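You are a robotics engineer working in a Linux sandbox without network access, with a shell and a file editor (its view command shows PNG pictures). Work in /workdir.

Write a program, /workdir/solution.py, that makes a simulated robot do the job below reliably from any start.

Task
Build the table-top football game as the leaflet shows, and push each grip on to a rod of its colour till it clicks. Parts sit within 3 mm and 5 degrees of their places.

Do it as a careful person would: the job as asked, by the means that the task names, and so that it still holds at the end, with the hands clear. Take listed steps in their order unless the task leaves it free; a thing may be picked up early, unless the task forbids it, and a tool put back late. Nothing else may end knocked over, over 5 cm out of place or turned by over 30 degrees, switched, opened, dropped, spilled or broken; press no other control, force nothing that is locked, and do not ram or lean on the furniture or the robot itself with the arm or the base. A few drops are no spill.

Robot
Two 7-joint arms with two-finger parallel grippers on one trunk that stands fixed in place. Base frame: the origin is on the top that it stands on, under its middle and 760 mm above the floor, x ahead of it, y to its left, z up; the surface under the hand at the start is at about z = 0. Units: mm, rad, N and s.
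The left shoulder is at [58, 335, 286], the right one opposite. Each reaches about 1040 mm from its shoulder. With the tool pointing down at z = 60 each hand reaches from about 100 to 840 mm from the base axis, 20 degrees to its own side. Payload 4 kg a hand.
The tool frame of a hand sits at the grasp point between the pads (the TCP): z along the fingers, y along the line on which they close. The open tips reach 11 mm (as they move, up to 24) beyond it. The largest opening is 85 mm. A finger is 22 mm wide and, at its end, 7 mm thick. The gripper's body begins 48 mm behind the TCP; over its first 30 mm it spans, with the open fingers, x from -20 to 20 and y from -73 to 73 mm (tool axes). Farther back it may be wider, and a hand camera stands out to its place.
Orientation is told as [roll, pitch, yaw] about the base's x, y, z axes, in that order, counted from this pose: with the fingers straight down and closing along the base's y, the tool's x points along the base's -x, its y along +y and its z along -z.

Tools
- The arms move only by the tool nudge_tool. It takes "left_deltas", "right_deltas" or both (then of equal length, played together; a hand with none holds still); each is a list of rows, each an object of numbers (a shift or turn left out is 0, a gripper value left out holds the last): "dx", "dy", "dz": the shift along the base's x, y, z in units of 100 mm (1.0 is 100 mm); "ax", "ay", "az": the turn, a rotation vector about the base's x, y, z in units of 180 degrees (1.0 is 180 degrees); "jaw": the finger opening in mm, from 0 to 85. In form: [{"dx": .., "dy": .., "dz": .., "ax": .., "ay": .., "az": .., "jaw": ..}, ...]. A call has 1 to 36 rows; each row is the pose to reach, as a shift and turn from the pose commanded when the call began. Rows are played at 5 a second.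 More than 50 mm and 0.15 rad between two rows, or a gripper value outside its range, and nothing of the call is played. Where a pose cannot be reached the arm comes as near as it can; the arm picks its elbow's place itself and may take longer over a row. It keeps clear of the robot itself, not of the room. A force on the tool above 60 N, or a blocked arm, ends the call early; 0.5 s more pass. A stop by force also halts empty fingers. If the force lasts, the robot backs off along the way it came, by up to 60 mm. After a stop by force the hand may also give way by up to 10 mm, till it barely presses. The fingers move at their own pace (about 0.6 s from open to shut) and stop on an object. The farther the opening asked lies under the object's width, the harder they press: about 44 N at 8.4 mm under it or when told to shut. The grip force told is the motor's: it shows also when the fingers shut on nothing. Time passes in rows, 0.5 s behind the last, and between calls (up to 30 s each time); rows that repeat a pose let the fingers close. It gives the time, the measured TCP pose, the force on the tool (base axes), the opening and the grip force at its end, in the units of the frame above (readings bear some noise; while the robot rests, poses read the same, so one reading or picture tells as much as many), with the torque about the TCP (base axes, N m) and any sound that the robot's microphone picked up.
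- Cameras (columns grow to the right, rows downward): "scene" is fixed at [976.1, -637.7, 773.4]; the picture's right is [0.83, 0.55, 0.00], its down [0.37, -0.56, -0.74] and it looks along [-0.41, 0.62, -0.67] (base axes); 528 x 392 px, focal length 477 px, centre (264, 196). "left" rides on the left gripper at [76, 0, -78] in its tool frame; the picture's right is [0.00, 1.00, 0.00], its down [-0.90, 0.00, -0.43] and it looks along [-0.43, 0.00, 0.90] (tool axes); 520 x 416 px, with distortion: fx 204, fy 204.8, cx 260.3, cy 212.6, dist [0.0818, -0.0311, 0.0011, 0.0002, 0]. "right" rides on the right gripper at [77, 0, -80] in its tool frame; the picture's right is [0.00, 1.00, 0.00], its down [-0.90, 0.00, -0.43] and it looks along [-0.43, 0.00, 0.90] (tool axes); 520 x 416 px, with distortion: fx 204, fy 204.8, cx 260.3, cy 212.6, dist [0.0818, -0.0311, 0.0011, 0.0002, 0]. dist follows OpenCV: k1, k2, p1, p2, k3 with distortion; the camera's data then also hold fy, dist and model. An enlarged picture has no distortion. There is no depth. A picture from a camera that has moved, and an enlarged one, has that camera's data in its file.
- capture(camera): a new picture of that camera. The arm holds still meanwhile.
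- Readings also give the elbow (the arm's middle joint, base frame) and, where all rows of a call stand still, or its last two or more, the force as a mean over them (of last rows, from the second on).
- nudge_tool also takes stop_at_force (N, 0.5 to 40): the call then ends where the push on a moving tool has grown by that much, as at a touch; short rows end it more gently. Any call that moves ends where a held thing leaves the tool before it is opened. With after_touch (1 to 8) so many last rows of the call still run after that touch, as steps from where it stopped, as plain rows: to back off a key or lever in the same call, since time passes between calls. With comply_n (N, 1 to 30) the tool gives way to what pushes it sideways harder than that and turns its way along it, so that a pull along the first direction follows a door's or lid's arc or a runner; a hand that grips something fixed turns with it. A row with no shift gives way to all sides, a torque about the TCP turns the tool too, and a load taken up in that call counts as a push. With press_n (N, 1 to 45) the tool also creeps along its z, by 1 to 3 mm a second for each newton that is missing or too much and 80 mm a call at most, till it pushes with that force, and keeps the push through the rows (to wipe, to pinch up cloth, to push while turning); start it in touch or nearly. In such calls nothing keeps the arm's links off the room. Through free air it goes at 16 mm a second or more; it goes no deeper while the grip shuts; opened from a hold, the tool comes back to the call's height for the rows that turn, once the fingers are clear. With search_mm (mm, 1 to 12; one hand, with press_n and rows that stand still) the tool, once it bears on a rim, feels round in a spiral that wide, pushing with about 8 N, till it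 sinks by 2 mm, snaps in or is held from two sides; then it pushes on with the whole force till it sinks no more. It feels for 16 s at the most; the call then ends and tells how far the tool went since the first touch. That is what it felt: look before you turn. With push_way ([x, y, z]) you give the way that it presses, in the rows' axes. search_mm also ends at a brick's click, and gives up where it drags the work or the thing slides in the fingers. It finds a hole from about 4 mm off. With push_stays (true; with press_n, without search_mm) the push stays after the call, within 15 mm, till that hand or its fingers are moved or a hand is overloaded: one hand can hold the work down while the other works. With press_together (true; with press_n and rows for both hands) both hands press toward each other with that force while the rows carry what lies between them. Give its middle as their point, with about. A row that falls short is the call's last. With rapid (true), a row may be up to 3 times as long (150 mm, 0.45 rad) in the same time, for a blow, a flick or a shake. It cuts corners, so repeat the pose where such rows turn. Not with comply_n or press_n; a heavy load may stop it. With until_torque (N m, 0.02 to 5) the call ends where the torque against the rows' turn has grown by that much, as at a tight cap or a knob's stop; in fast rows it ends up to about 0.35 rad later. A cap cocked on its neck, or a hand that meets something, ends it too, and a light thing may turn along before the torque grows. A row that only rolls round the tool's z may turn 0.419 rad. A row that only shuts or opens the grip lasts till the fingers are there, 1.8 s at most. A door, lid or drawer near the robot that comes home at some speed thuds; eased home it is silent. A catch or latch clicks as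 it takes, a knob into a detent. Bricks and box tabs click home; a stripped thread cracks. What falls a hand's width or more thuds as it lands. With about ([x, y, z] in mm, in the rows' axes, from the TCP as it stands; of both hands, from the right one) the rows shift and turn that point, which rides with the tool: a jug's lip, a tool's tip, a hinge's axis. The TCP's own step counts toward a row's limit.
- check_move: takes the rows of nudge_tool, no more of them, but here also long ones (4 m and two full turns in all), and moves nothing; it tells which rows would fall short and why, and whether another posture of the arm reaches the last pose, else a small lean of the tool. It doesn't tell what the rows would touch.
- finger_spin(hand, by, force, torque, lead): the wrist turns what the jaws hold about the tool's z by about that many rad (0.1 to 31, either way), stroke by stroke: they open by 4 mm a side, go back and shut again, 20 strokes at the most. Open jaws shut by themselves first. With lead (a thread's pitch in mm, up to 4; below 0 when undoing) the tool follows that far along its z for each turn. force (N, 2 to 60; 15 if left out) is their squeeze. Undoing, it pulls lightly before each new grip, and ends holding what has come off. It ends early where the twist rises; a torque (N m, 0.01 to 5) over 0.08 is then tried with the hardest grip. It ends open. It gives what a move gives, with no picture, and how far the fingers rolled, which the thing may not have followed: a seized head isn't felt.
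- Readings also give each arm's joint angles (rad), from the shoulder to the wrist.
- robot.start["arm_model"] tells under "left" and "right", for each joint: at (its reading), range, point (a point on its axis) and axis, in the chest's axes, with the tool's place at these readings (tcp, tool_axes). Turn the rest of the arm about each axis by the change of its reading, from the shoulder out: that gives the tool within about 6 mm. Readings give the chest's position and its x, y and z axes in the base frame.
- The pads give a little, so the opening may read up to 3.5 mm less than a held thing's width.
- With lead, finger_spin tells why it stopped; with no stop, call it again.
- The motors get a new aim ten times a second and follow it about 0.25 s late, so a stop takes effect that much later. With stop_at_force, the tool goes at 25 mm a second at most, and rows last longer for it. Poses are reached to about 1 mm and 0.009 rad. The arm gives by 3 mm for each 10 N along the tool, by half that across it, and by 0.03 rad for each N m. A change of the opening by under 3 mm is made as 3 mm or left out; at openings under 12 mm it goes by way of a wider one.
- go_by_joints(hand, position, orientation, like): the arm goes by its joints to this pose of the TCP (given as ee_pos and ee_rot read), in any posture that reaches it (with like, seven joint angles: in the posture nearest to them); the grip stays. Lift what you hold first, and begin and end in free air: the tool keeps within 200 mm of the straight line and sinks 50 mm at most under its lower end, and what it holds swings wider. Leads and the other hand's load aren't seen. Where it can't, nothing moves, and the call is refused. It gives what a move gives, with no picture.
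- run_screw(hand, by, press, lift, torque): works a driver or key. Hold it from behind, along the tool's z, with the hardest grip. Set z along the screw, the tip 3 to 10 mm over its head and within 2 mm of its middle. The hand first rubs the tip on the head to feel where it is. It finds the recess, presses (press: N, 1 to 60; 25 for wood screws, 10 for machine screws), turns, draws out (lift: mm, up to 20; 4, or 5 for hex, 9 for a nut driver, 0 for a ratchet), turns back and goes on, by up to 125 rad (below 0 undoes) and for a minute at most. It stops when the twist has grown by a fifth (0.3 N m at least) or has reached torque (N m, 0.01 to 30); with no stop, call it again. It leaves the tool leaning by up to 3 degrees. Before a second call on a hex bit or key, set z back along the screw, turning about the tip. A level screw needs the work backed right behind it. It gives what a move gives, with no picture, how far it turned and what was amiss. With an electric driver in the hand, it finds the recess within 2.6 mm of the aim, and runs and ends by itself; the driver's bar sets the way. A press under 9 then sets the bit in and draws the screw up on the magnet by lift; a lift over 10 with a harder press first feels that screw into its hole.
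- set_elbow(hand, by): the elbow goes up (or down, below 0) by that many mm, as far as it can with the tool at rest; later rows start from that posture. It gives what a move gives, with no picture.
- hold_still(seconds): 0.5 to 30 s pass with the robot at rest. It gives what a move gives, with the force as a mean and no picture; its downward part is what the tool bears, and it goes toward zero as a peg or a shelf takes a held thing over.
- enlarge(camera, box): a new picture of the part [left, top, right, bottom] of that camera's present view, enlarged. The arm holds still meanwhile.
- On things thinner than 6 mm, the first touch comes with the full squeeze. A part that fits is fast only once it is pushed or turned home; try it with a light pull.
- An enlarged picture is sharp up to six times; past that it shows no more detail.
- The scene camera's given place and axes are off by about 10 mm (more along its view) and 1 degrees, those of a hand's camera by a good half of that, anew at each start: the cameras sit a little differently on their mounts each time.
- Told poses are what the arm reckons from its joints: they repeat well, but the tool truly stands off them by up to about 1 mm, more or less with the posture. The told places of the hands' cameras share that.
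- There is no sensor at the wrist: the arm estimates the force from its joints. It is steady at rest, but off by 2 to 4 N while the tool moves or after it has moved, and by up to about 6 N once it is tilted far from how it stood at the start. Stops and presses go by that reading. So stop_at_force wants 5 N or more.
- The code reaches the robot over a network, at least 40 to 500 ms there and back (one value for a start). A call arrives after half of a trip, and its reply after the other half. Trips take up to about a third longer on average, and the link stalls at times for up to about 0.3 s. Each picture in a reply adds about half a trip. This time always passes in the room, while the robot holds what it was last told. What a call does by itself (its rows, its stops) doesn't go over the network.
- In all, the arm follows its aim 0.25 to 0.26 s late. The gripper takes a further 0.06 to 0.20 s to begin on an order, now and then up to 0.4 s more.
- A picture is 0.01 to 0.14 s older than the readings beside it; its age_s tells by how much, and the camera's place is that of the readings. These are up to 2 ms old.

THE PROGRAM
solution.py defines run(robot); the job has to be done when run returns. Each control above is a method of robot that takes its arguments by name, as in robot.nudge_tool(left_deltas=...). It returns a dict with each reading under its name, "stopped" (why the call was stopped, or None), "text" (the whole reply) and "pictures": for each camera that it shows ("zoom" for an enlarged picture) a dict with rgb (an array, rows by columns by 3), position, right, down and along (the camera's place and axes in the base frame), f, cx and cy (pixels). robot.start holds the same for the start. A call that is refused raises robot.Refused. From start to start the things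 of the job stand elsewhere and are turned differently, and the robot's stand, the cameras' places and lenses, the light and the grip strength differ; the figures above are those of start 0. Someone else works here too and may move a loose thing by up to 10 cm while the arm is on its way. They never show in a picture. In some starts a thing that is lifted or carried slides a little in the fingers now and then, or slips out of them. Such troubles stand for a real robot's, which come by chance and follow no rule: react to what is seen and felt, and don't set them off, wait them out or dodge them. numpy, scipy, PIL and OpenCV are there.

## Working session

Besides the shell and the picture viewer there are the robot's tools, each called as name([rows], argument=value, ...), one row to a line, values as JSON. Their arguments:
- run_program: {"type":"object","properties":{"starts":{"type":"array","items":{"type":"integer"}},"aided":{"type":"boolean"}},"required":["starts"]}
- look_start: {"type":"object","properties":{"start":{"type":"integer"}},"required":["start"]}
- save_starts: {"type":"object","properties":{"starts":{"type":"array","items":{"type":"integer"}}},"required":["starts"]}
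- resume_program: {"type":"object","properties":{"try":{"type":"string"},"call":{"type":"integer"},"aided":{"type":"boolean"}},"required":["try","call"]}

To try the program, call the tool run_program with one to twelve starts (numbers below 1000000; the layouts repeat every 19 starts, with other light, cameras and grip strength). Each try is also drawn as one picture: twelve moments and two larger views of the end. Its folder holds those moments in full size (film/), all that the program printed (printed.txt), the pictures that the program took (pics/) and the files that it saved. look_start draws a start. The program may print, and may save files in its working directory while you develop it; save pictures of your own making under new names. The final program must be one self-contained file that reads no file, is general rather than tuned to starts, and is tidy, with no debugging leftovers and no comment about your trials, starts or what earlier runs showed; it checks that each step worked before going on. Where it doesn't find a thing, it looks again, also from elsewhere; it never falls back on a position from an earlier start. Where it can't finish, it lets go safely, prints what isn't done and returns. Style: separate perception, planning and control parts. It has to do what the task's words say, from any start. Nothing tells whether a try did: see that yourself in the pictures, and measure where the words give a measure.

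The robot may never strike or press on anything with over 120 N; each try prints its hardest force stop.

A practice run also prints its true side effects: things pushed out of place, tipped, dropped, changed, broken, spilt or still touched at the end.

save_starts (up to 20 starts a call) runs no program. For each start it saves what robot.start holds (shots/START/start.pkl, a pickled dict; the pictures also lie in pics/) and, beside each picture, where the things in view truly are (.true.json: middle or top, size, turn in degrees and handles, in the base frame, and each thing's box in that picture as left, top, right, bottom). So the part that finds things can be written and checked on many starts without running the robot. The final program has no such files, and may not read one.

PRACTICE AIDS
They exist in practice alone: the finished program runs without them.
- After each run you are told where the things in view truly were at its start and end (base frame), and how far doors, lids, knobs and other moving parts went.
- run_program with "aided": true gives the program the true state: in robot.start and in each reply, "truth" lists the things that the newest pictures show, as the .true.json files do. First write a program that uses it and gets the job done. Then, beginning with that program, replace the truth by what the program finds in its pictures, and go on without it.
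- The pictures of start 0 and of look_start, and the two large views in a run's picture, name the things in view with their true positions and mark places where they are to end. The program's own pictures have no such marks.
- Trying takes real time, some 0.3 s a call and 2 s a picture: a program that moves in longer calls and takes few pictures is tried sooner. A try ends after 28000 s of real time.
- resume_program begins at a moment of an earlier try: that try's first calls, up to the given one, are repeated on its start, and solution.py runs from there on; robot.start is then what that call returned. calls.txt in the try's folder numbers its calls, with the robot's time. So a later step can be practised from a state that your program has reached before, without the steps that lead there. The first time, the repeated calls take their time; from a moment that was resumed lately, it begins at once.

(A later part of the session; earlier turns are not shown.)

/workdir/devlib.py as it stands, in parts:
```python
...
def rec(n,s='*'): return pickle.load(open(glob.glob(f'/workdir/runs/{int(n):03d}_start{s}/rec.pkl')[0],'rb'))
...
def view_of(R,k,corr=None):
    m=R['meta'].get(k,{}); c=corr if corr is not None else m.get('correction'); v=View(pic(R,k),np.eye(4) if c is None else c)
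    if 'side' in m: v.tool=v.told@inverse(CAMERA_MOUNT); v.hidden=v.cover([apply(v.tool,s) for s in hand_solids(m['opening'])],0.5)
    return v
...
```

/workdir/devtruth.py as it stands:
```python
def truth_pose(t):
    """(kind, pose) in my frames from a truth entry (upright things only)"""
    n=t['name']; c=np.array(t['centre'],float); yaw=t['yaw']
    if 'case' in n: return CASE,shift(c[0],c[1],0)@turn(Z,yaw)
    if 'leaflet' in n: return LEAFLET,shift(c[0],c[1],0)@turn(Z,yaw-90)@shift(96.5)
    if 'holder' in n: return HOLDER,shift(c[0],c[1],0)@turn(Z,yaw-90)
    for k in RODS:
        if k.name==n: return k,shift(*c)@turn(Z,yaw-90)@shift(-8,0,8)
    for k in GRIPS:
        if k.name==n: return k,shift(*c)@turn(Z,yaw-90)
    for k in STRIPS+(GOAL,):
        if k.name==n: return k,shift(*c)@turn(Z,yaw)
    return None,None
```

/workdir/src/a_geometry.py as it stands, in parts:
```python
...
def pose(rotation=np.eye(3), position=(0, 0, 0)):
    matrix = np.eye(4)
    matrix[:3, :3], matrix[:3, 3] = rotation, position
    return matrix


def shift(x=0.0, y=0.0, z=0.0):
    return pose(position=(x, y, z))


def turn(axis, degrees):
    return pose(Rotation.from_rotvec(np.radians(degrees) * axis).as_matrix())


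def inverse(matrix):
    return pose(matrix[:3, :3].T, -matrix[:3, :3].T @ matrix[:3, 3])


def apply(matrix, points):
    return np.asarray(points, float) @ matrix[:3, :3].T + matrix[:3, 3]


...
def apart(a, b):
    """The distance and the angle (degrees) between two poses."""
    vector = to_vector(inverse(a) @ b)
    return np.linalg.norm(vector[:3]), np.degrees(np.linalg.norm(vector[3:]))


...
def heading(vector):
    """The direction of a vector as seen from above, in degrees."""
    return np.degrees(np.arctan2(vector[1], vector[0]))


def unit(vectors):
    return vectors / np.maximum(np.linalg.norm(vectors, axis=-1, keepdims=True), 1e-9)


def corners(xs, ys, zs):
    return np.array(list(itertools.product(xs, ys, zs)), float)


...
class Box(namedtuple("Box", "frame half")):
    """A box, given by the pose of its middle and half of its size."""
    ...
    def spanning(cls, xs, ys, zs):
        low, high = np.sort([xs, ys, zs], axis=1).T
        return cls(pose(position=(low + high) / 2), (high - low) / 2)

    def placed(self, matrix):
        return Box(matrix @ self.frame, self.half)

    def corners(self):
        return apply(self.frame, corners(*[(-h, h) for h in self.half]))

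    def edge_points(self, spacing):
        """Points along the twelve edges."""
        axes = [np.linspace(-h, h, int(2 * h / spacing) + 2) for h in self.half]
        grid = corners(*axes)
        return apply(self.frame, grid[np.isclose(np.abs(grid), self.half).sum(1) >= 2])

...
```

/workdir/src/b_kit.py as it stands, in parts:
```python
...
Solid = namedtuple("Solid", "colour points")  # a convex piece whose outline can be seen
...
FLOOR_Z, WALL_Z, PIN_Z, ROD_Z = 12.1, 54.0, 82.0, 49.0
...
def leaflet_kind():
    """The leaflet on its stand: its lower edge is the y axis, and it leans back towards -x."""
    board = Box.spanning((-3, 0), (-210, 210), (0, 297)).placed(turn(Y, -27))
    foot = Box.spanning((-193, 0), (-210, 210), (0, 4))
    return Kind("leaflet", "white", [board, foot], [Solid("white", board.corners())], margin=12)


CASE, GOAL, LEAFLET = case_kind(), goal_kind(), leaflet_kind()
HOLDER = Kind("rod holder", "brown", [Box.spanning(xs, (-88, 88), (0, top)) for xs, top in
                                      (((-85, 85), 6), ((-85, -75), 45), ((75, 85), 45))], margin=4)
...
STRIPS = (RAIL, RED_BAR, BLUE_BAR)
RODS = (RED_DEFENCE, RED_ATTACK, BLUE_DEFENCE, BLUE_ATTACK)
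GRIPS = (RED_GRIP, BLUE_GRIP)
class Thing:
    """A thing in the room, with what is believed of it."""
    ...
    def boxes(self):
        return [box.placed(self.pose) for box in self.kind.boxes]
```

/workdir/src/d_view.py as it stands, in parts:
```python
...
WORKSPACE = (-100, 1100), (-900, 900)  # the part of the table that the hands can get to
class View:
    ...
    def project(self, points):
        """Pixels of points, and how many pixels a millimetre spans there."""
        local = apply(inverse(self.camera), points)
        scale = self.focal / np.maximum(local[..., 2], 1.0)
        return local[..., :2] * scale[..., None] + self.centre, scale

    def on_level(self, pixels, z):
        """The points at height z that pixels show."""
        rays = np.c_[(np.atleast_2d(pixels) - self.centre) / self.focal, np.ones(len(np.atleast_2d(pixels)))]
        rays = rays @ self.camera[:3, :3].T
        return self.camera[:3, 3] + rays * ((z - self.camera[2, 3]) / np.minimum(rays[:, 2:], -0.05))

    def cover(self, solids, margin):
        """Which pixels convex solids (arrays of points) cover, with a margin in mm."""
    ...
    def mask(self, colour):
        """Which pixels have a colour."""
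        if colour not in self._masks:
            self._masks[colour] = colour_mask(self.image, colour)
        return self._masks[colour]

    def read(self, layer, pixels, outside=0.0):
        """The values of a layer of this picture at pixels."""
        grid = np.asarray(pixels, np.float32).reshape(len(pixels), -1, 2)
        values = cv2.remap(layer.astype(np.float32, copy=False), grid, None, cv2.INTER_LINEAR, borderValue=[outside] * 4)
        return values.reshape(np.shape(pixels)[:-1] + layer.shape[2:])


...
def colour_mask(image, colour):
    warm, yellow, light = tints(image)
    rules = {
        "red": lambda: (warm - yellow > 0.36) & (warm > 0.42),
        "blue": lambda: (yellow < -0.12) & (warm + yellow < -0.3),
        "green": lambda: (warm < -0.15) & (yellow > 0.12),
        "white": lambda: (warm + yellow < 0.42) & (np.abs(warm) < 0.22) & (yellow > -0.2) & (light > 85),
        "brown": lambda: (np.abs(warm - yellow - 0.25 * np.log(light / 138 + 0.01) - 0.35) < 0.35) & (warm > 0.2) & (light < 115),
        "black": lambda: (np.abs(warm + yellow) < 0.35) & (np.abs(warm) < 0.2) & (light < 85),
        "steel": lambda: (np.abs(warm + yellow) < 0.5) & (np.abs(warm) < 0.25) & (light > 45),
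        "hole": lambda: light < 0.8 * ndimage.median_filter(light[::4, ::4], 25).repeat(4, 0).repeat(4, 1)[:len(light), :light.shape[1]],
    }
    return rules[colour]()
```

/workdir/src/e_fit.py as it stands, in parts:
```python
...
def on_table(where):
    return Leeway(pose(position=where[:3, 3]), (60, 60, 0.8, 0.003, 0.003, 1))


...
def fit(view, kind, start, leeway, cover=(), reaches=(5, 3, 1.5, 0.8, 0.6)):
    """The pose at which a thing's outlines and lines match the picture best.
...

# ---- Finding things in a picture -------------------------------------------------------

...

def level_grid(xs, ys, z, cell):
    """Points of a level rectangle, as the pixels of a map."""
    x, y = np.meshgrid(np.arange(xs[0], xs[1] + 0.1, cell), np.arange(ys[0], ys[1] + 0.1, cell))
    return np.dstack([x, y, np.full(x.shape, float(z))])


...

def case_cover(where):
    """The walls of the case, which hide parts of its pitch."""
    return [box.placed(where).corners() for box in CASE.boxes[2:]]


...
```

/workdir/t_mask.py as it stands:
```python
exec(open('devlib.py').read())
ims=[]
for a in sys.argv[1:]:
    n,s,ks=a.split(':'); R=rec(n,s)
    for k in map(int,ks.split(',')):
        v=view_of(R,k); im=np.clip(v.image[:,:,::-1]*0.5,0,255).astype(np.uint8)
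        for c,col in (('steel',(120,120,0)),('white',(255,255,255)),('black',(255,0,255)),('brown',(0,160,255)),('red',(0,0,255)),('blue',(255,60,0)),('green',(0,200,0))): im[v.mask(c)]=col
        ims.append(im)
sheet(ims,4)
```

View /workdir/v/a.png

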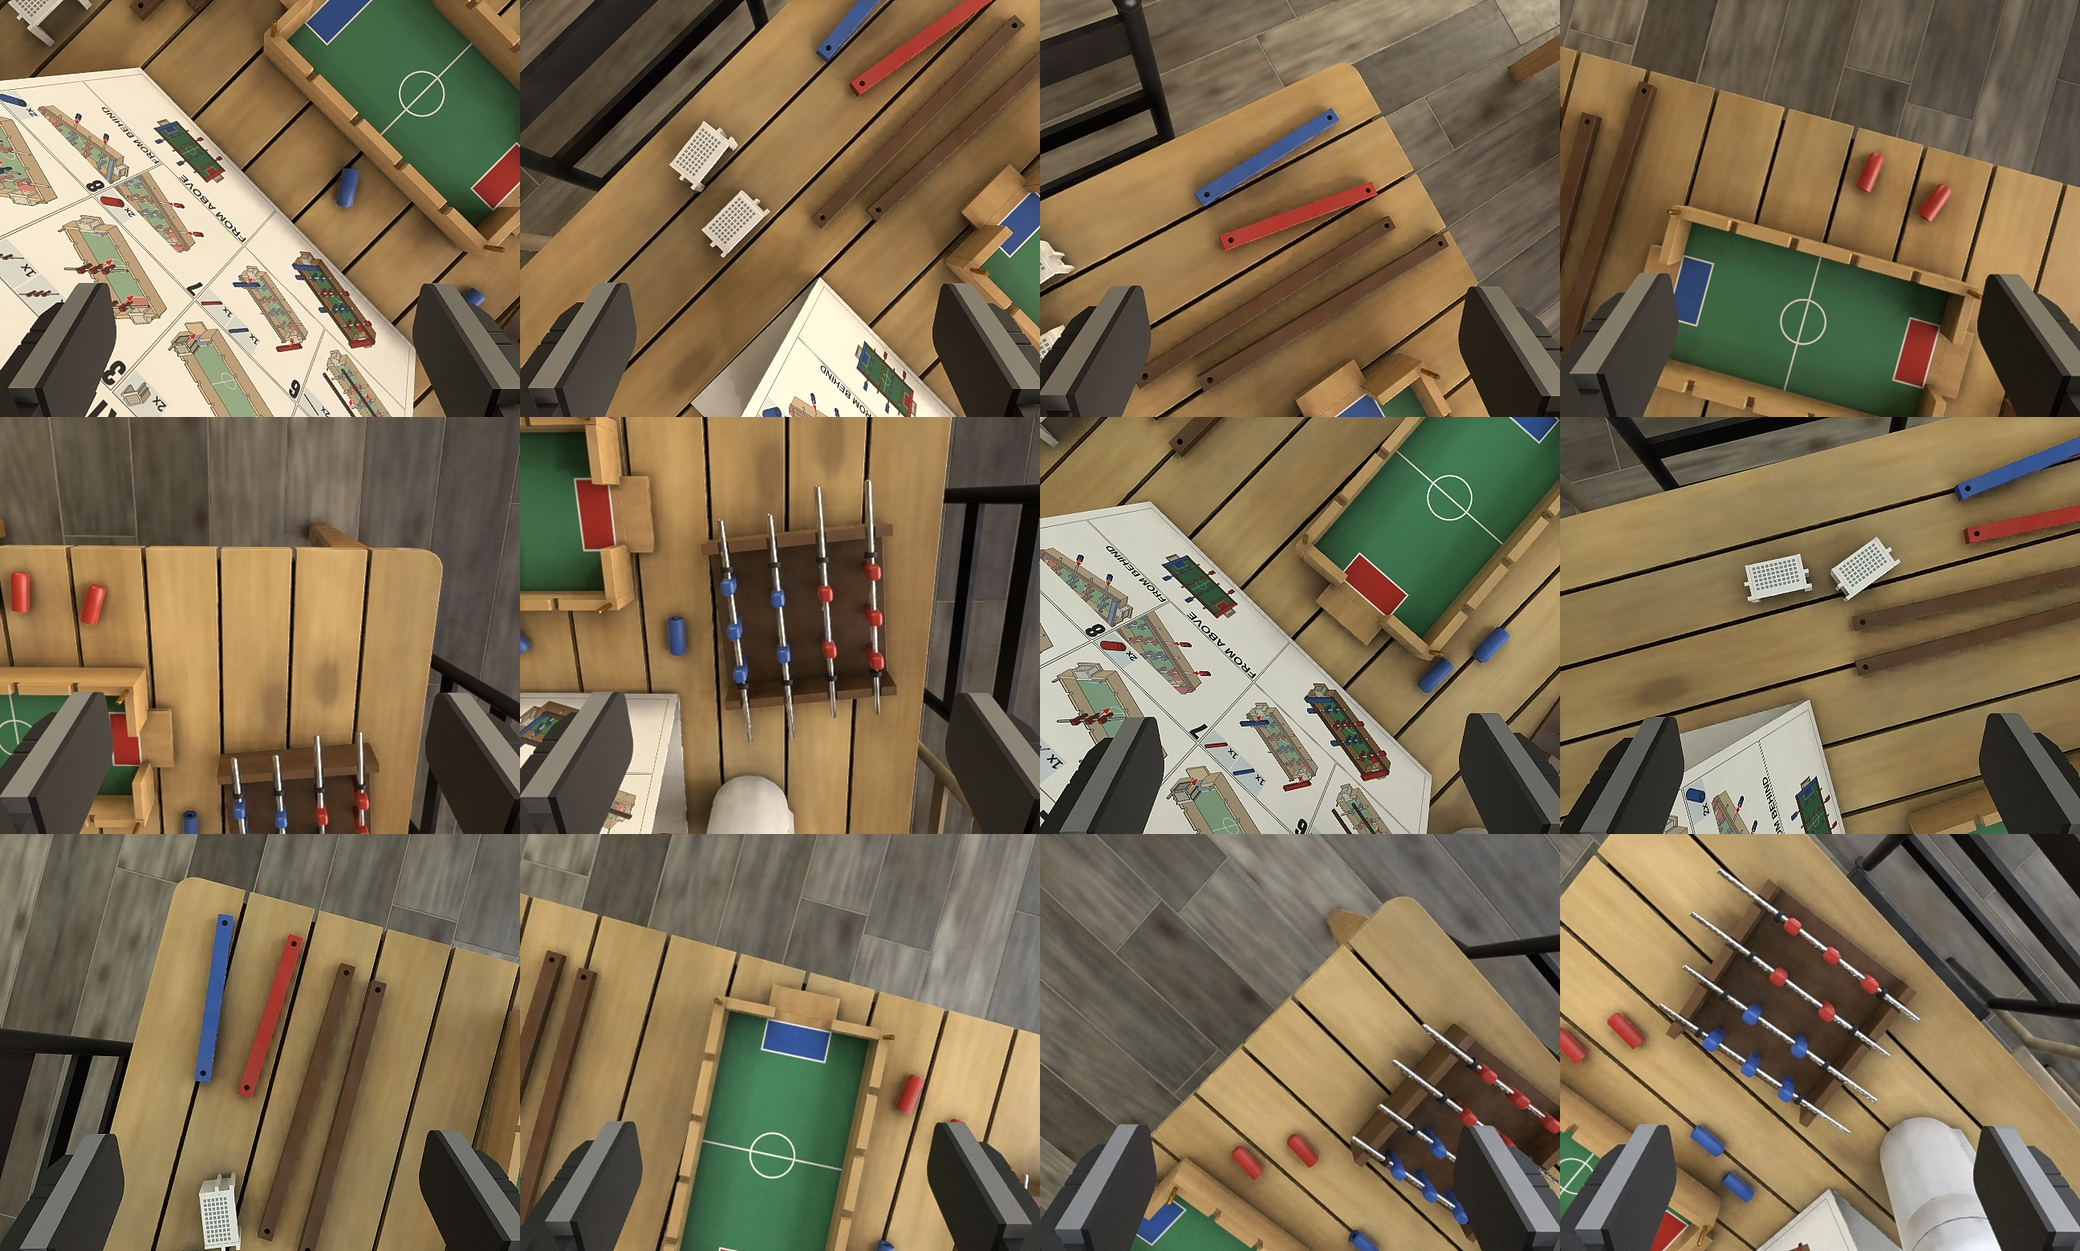

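```bash
cd /workdir && python3 t_mask.py 10:4:18,20,22,38 10:13:20,22,33,37 && echo ok
```

```text
ok
```

View /workdir/v/a.png

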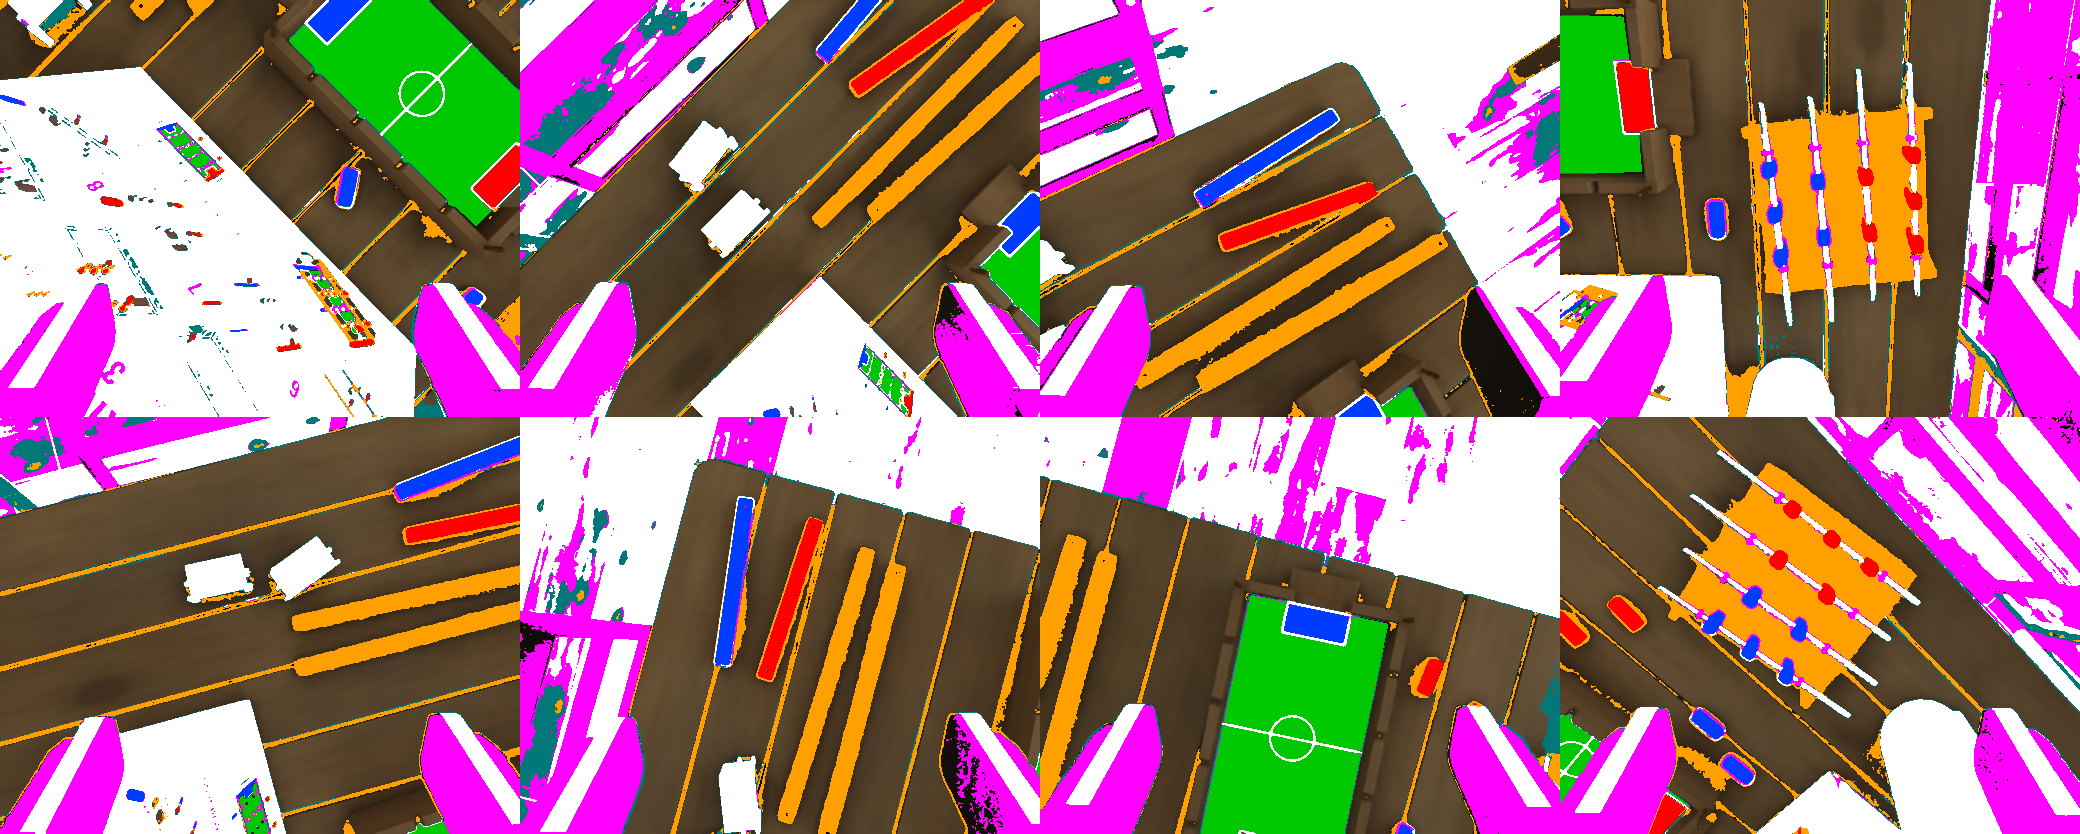

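```bash
cd /workdir && python3 - <<'E'
s=open('src/e_fit.py').read()
a=s.index('# ---- Finding things in a picture'); b=s.index('def level_grid')
head,tail=s[:a],s[b:]
c=tail.index('def case_cover')
spot,mount=tail[:c],tail[c:]
open('src/e_fit.py','w').write(head+mount.rstrip()+'\n\n\n')
open('src/e_gfind.py','w').write('''# ---- Finding things --------------------------------------------------------------------

'''+spot+'''class Plan:
    """Views laid flat, as maps of the table at any height."""

    CELL = 2.0

    def __init__(self, views, known=()):
        self.views, self.origin = views, np.array(WORKSPACE)[:, 0]
        self.size = tuple(int(span / self.CELL) for span in np.ptp(WORKSPACE, axis=1))
        self.cover = [solid for thing in known for solid in outer_solids(thing)]
        self.shown = [~(view.hidden | view.cover(self.cover, 2)) for view in views]

    def map(self, colour, levels, unseen=0.0):
        """How surely an upright body that spans the levels has that colour, for each cell."""
        total, weight = np.float32(1e-3 * unseen), np.float32(1e-3)
        for view, shown in zip(self.views, self.shown):
            layers = np.dstack([view.mask(colour) & shown, shown]).astype(np.float32)
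            flat = np.min([self._flatten(view, layers, z) for z in levels], 0)
            total, weight = total + flat[..., 0], weight + flat[..., 1]
        return total / weight

    def _flatten(self, view, layers, z):
        cells = np.float32([(0, 0), (50, 0), (0, 50), (50, 50)]) + np.float32((view.on_level(view.centre, z)[0, :2] - self.origin) / self.CELL)
        pixels = view.project(np.c_[cells * self.CELL + self.origin, np.full(4, z)])[0]
        return cv2.warpPerspective(layers, cv2.getPerspectiveTransform(np.float32(pixels), cells), self.size)

    def at(self, ground, points):
        """The values of a map at points."""
        cells = np.clip(((points[..., :2] - self.origin) / self.CELL).round().astype(int), 0, np.array(self.size) - 1)
        return ground[cells[..., 1], cells[..., 0]]

    def blobs(self, ground):
        """The middle, the extent and the area of each patch of a map."""
        _, _, stats, middles = cv2.connectedComponentsWithStats((ground > 0.5).astype(np.uint8))
        return [(middle, box[:4], box[4] * self.CELL ** 2) for middle, box in zip(middles[1:] * self.CELL + self.origin, stats[1:])]

    def footprints(self, ground, length, width, least=0.45):
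        """The poses on the table of rectangles of that size that stand out in a map, best first."""
        inner = [int(side / self.CELL / 2 - 0.4) * 2 + 1 for side in (length, width)]
        outer = [inner[0] + 12, inner[1] + 8]
        share, found = np.prod(inner) / np.prod(outer), []
        solid = cv2.morphologyEx(ground, cv2.MORPH_OPEN, np.ones((inner[1] // 2 + 1,) * 2, np.uint8))
        for _, (left, top, wide, high), area in self.blobs(solid):
            if area < 0.3 * length * width or np.hypot(wide, high) < 0.45 * inner[0]:
                continue
            middle, span = (float(left + wide / 2), float(top + high / 2)), int(np.hypot(wide, high) + outer[0] / 2)
            for angle in np.arange(0, 180, np.clip(300 / length, 1.5, 6)):
                warp = cv2.getRotationMatrix2D(middle, angle, 1.0) + [[0, 0, span / 2 - middle[0]], [0, 0, span / 2 - middle[1]]]
                turned = cv2.warpAffine(ground, warp, (span, span))
                inside, both = (cv2.blur(turned, tuple(size), borderType=cv2.BORDER_CONSTANT) for size in (inner, outer))
                score = inside - (both - share * inside) / (1 - share)
                if score.max() > least:
                    peaks = (score > least) & (score == cv2.dilate(score, np.ones(inner[::-1], np.uint8)))
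                    for row, column in np.argwhere(peaks)[:12]:
                        spot = (cv2.invertAffineTransform(warp) @ [column, row, 1]) * self.CELL + self.origin
                        found.append((score[row, column], shift(*spot) @ turn(Z, angle)))
        best = []
        for _, where in sorted(found, key=lambda entry: -entry[0]):
            if all(np.any(np.abs(apply(inverse(other), where[:3, 3])[:2]) > (0.8 * length, 0.9 * width)) for other in best):
                best.append(where)
        return best

    def best_fit(self, kind, guesses, reaches=(6, 3, 1.5, 0.8)):
        """The best fit from some guesses of one thing's pose, in the view that shows it best."""
        def merit(pair):
            view, shown = pair
            points = kind.hull.placed(guesses[0]).edge_points(10)
            pixels, scale = view.project(points)
            steepness = unit(view.camera[:3, 3] - guesses[0][:3, 3])[2]
            return view.read(shown, pixels).mean() ** 3 * np.sqrt(scale.min()) * steepness ** 2

        view = max(zip(self.views, self.shown), key=merit)[0]
        return max((fit(view, kind, guess, on_table(guess), self.cover, reaches) for guess in guesses), key=lambda found: found.support)


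def outer_solids(thing):
    """Convex solids that take in a thing and all that it hides."""
    if thing.kind is CASE:
        return [Box.spanning((-x, x), (-y, y), (0, z)).placed(thing.pose).corners() for x, y, z in ((150, 85, WALL_Z), (176, 36, FLOOR_Z))]
    return [box.corners() for box in thing.boxes()]


def find_leaflet(views, case):
    """The pose of the leaflet, from its bright sheet; None if it is not seen."""
    plan, lean = Plan(views, [case]), LEAFLET.boxes[0].frame[:3, :3]
    rows = [(height, np.linspace(-195, 195, 9), 1.0) for height in (15, 100, 200, 280)]
    rows += [(height, np.array([-228, 228]), -0.5) for height in (15, 100, 200, 280)]
    rows += [(height, np.linspace(-195, 195, 9), -1.0) for height in (-18, 315)]
    maps = {height: cv2.blur(plan.map("paper", [height * lean[2, 2]], unseen=0.4), (7, 7)) for height, _, _ in rows}

    def best(spots, angles):
        found = []
        for angle in angles:
            frame = turn(Z, angle)[:3, :3] @ lean
            scores = sum(weight * plan.at(maps[height], spots[:, None] + corners([0], ys, [height]) @ frame.T).mean(1) for height, ys, weight in rows)
            found.append((scores.max(), angle, spots[scores.argmax()]))
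        return max(found, key=lambda entry: entry[0])

    _, angle, spot = best(level_grid(*WORKSPACE, 0, 20.0).reshape(-1, 3), range(0, 360, 6))
    score, angle, spot = best(spot + level_grid((-30, 30), (-30, 30), 0, 3.0).reshape(-1, 3), angle + np.arange(-6, 7))
    if score < 2.0:
        return None
    rough = shift(*spot) @ turn(Z, angle)
    found = plan.best_fit(LEAFLET, [rough], (14, 7, 3, 2))
    return found.pose if found.support > 0.5 and apart(found.pose, rough)[0] < 25 else rough


def rod_guesses(plan, kind):
    """Poses of upright rods, from rows of men on a steel shaft."""
    men = [middle for middle, _, area in plan.blobs(plan.map(kind.colour, (kind.rest - 4, kind.rest + 13))) if 30 < area < 330]
    steel, guesses = plan.map("steel", [kind.rest], unseen=0.5), []
    for first, last in itertools.combinations(men, 2):
        middle = (first + last) / 2
        has_third = any(np.linalg.norm(man - middle) < 6 for man in men)
        if abs(np.linalg.norm(last - first) - np.ptp(kind.men)) < 6 and has_third == (len(kind.men) == 3):
            ways = [shift(*middle, kind.rest) @ turn(Z, heading(way)) for way in (last - first, first - last)]
            shaft = corners(np.r_[-100:-68:4, 70:102:4], (-2, 0, 2), [0])
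            if plan.at(steel, apply(ways[0], shaft)).reshape(-1, 3).max(1).mean() > 0.45:
                guesses.append(ways[:1])
    return guesses


def long_end(plan, where):
    """How surely the end of a rod's shaft that the pose takes for the long one is so: from -1 to 1."""
    steel = plan.map("steel", [where[2, 3]], unseen=0.5)
    tip = corners(np.arange(111, 121.0), (-2, 0, 2), [0])
    shares = [plan.at(steel, apply(where, tip * way)).reshape(-1, 3).max(1).mean() for way in (1, -1)]
    return shares[0] - shares[1]


def find(plan, kind):
    """Fits of all loose things of a kind that the plan's views show, best first."""
    if kind in RODS:
        guesses = rod_guesses(plan, kind)
    elif kind is GOAL:
        spots = plan.footprints(plan.map("paper", [2 * kind.rest]), 55, 34)
        guesses = [[spot @ shift(z=kind.rest) @ turn(Z, way) for way in (90, -90)] for spot in spots]
    else:
        spots = plan.footprints(plan.map(kind.colour, [kind.rest, 12]), *kind.size[:2], least=0.35 if kind in STRIPS else 0.5)
        guesses = [[spot @ shift(z=kind.rest) @ turn(Z, way) for way in ((0,) if kind in STRIPS else (0, 180))] for spot in spots]
    fits = [plan.best_fit(kind, ways) for ways in guesses]
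    if kind in RODS:
        fits = [found if long_end(plan, found.pose) > 0 else found._replace(pose=found.pose @ turn(Z, 180)) for found in fits]
    return sorted((found for found in fits if found.support > 0.5 and found.seen > 0.4), key=lambda found: -found.support)


''')
s=open('src/d_view.py').read()
s=s.replace('''        "brown":''','''        "paper": lambda: rules["white"]() & (light > 135),
        "brown":''')
open('src/d_view.py','w').write(s)
s=open('src/b_kit.py').read()
s=s.replace('[Solid("white", board.corners())], margin=12','[Solid("paper", board.corners())], margin=12')
open('src/b_kit.py','w').write(s)
E
cat > t_find.py <<'E'
exec(open('devlib.py').read())
def err(kind,p,T):
    c=[t for t in T if t.kind is kind]
    if not c: return 'no truth'
    t=min(c,key=lambda t:np.linalg.norm(t.pose[:3,3]-p[:3,3])); d=inverse(t.pose)@p; a=heading(d[:3,0])
    if kind in STRIPS: a=(a+90)%180-90
    return '(%.1f %.1f %.1f|%.1f)'%(*d[:3,3],a)
for a in sys.argv[1:]:
    n,s=a.split(':'); R=rec(n,s); T=[Thing(*truth_pose(t)) for t in R['meta']['truth']]
    corr={m['side']:m['correction'] for k,m in R['meta'].items() if isinstance(k,int) and m.get('correction') is not None}
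    V=[view_of(R,k,corr[m['side']]) for k,m in R['meta'].items() if isinstance(k,int) and m['tag'] in('survey','calib')]
    case=Thing(CASE,R['meta']['right_case']); t=time.time(); L=find_leaflet(V,case); print(a,'leaflet',L is not None and err(LEAFLET,L,T),'%.1fs'%(time.time()-t))
    known=[case,Thing(LEAFLET,L)]; plan=Plan(V,known); rods=[]
    for kind in RODS+(GOAL,)+STRIPS+GRIPS:
        if kind is GOAL: plan=Plan(V,known+rods+[Thing(HOLDER,shift(*np.mean([r.pose[:2,3] for r in rods],0))@turn(Z,heading(rods[0].pose[:3,0])))])
        t=time.time(); F=find(plan,kind); print('  ',kind.name,' '.join('%s %.2f %.2f'%(err(kind,f.pose,T),f.support,f.seen) for f in F),'%.1fs'%(time.time()-t))
        if kind in RODS: rods+=[Thing(kind,f.pose) for f in F[:1]]
E
python3 t_find.py 10:4 10:13 9:6
```

```text
10:4 leaflet (1.3 -0.7 0.3|0.3) 2.8s
   red defence rod (-1.0 -0.8 0.3|-0.3) 0.61 1.00 0.8s
   red attack rod (-0.6 -1.1 0.2|-0.3) 0.56 1.00 0.7s
   blue defence rod (-4.2 1.0 0.2|-0.3) 0.68 1.00 0.8s
   blue attack rod (-3.7 1.2 0.4|-0.3) 0.66 1.00 0.6s
   goal (-0.2 -1.4 -0.0|-0.1) 0.99 1.00 (-0.7 -0.9 -0.3|-0.4) 0.89 1.00 0.8s
   side rail (-0.2 -0.3 -0.3|0.3) 0.81 1.00 (-0.8 -1.2 -0.5|-0.0) 0.74 1.00 0.9s
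   red end bar (-1.7 -0.2 -0.2|-0.5) 0.91 1.00 0.4s
   blue end bar (-1.3 -0.9 -1.2|-0.4) 0.97 1.00 0.4s
   red grip (2.4 -0.5 -0.1|-179.2) 0.93 1.00 (2.1 0.8 0.2|0.8) 0.89 1.00 (-221.0 342.3 0.3|178.9) 0.89 1.00 (-189.8 341.4 0.4|178.8) 0.74 1.00 (-130.7 339.8 0.3|179.0) 0.73 1.00 (-85.6 338.9 0.2|-1.3) 0.72 1.00 0.5s
   blue grip (-2.3 1.1 0.1|-1.1) 0.73 1.00 (-0.7 1.7 0.2|-0.2) 0.72 1.00 (-449.4 -214.3 0.1|-28.4) 0.68 1.00 (-330.8 -278.3 0.2|-28.8) 0.59 1.00 0.5s
10:13 leaflet False 3.0sTraceback (most recent call last):
  File "/workdir/t_find.py", line 13, in <module>
    known=[case,Thing(LEAFLET,L)]; plan=Plan(V,known); rods=[]
                                        ~~~~^^^^^^^^^
  File "/workdir/src/e_gfind.py", line 43, in __init__
    self.cover = [solid for thing in known for solid in outer_solids(thing)]
                                                        ~~~~~~~~~~~~^^^^^^^
  File "/workdir/src/e_gfind.py", line 113, in outer_solids
    return [box.corners() for box in thing.boxes()]
                                     ~~~~~~~~~~~^^
  File "/workdir/src/b_kit.py", line 119, in boxes
    return [box.placed(self.pose) for box in self.kind.boxes]
            ~~~~~~~~~~^^^^^^^^^^^
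  File "/workdir/src/a_geometry.py", line 106, in placed
    return Box(matrix @ self.frame, self.half)
               ~~~~~~~^~~~~~~~~~~~
ValueError: matmul: Input operand 0 does not have enough dimensions (has 0, gufunc core with signature (n?,k),(k,m?)->(n?,m?) requires 1)
```

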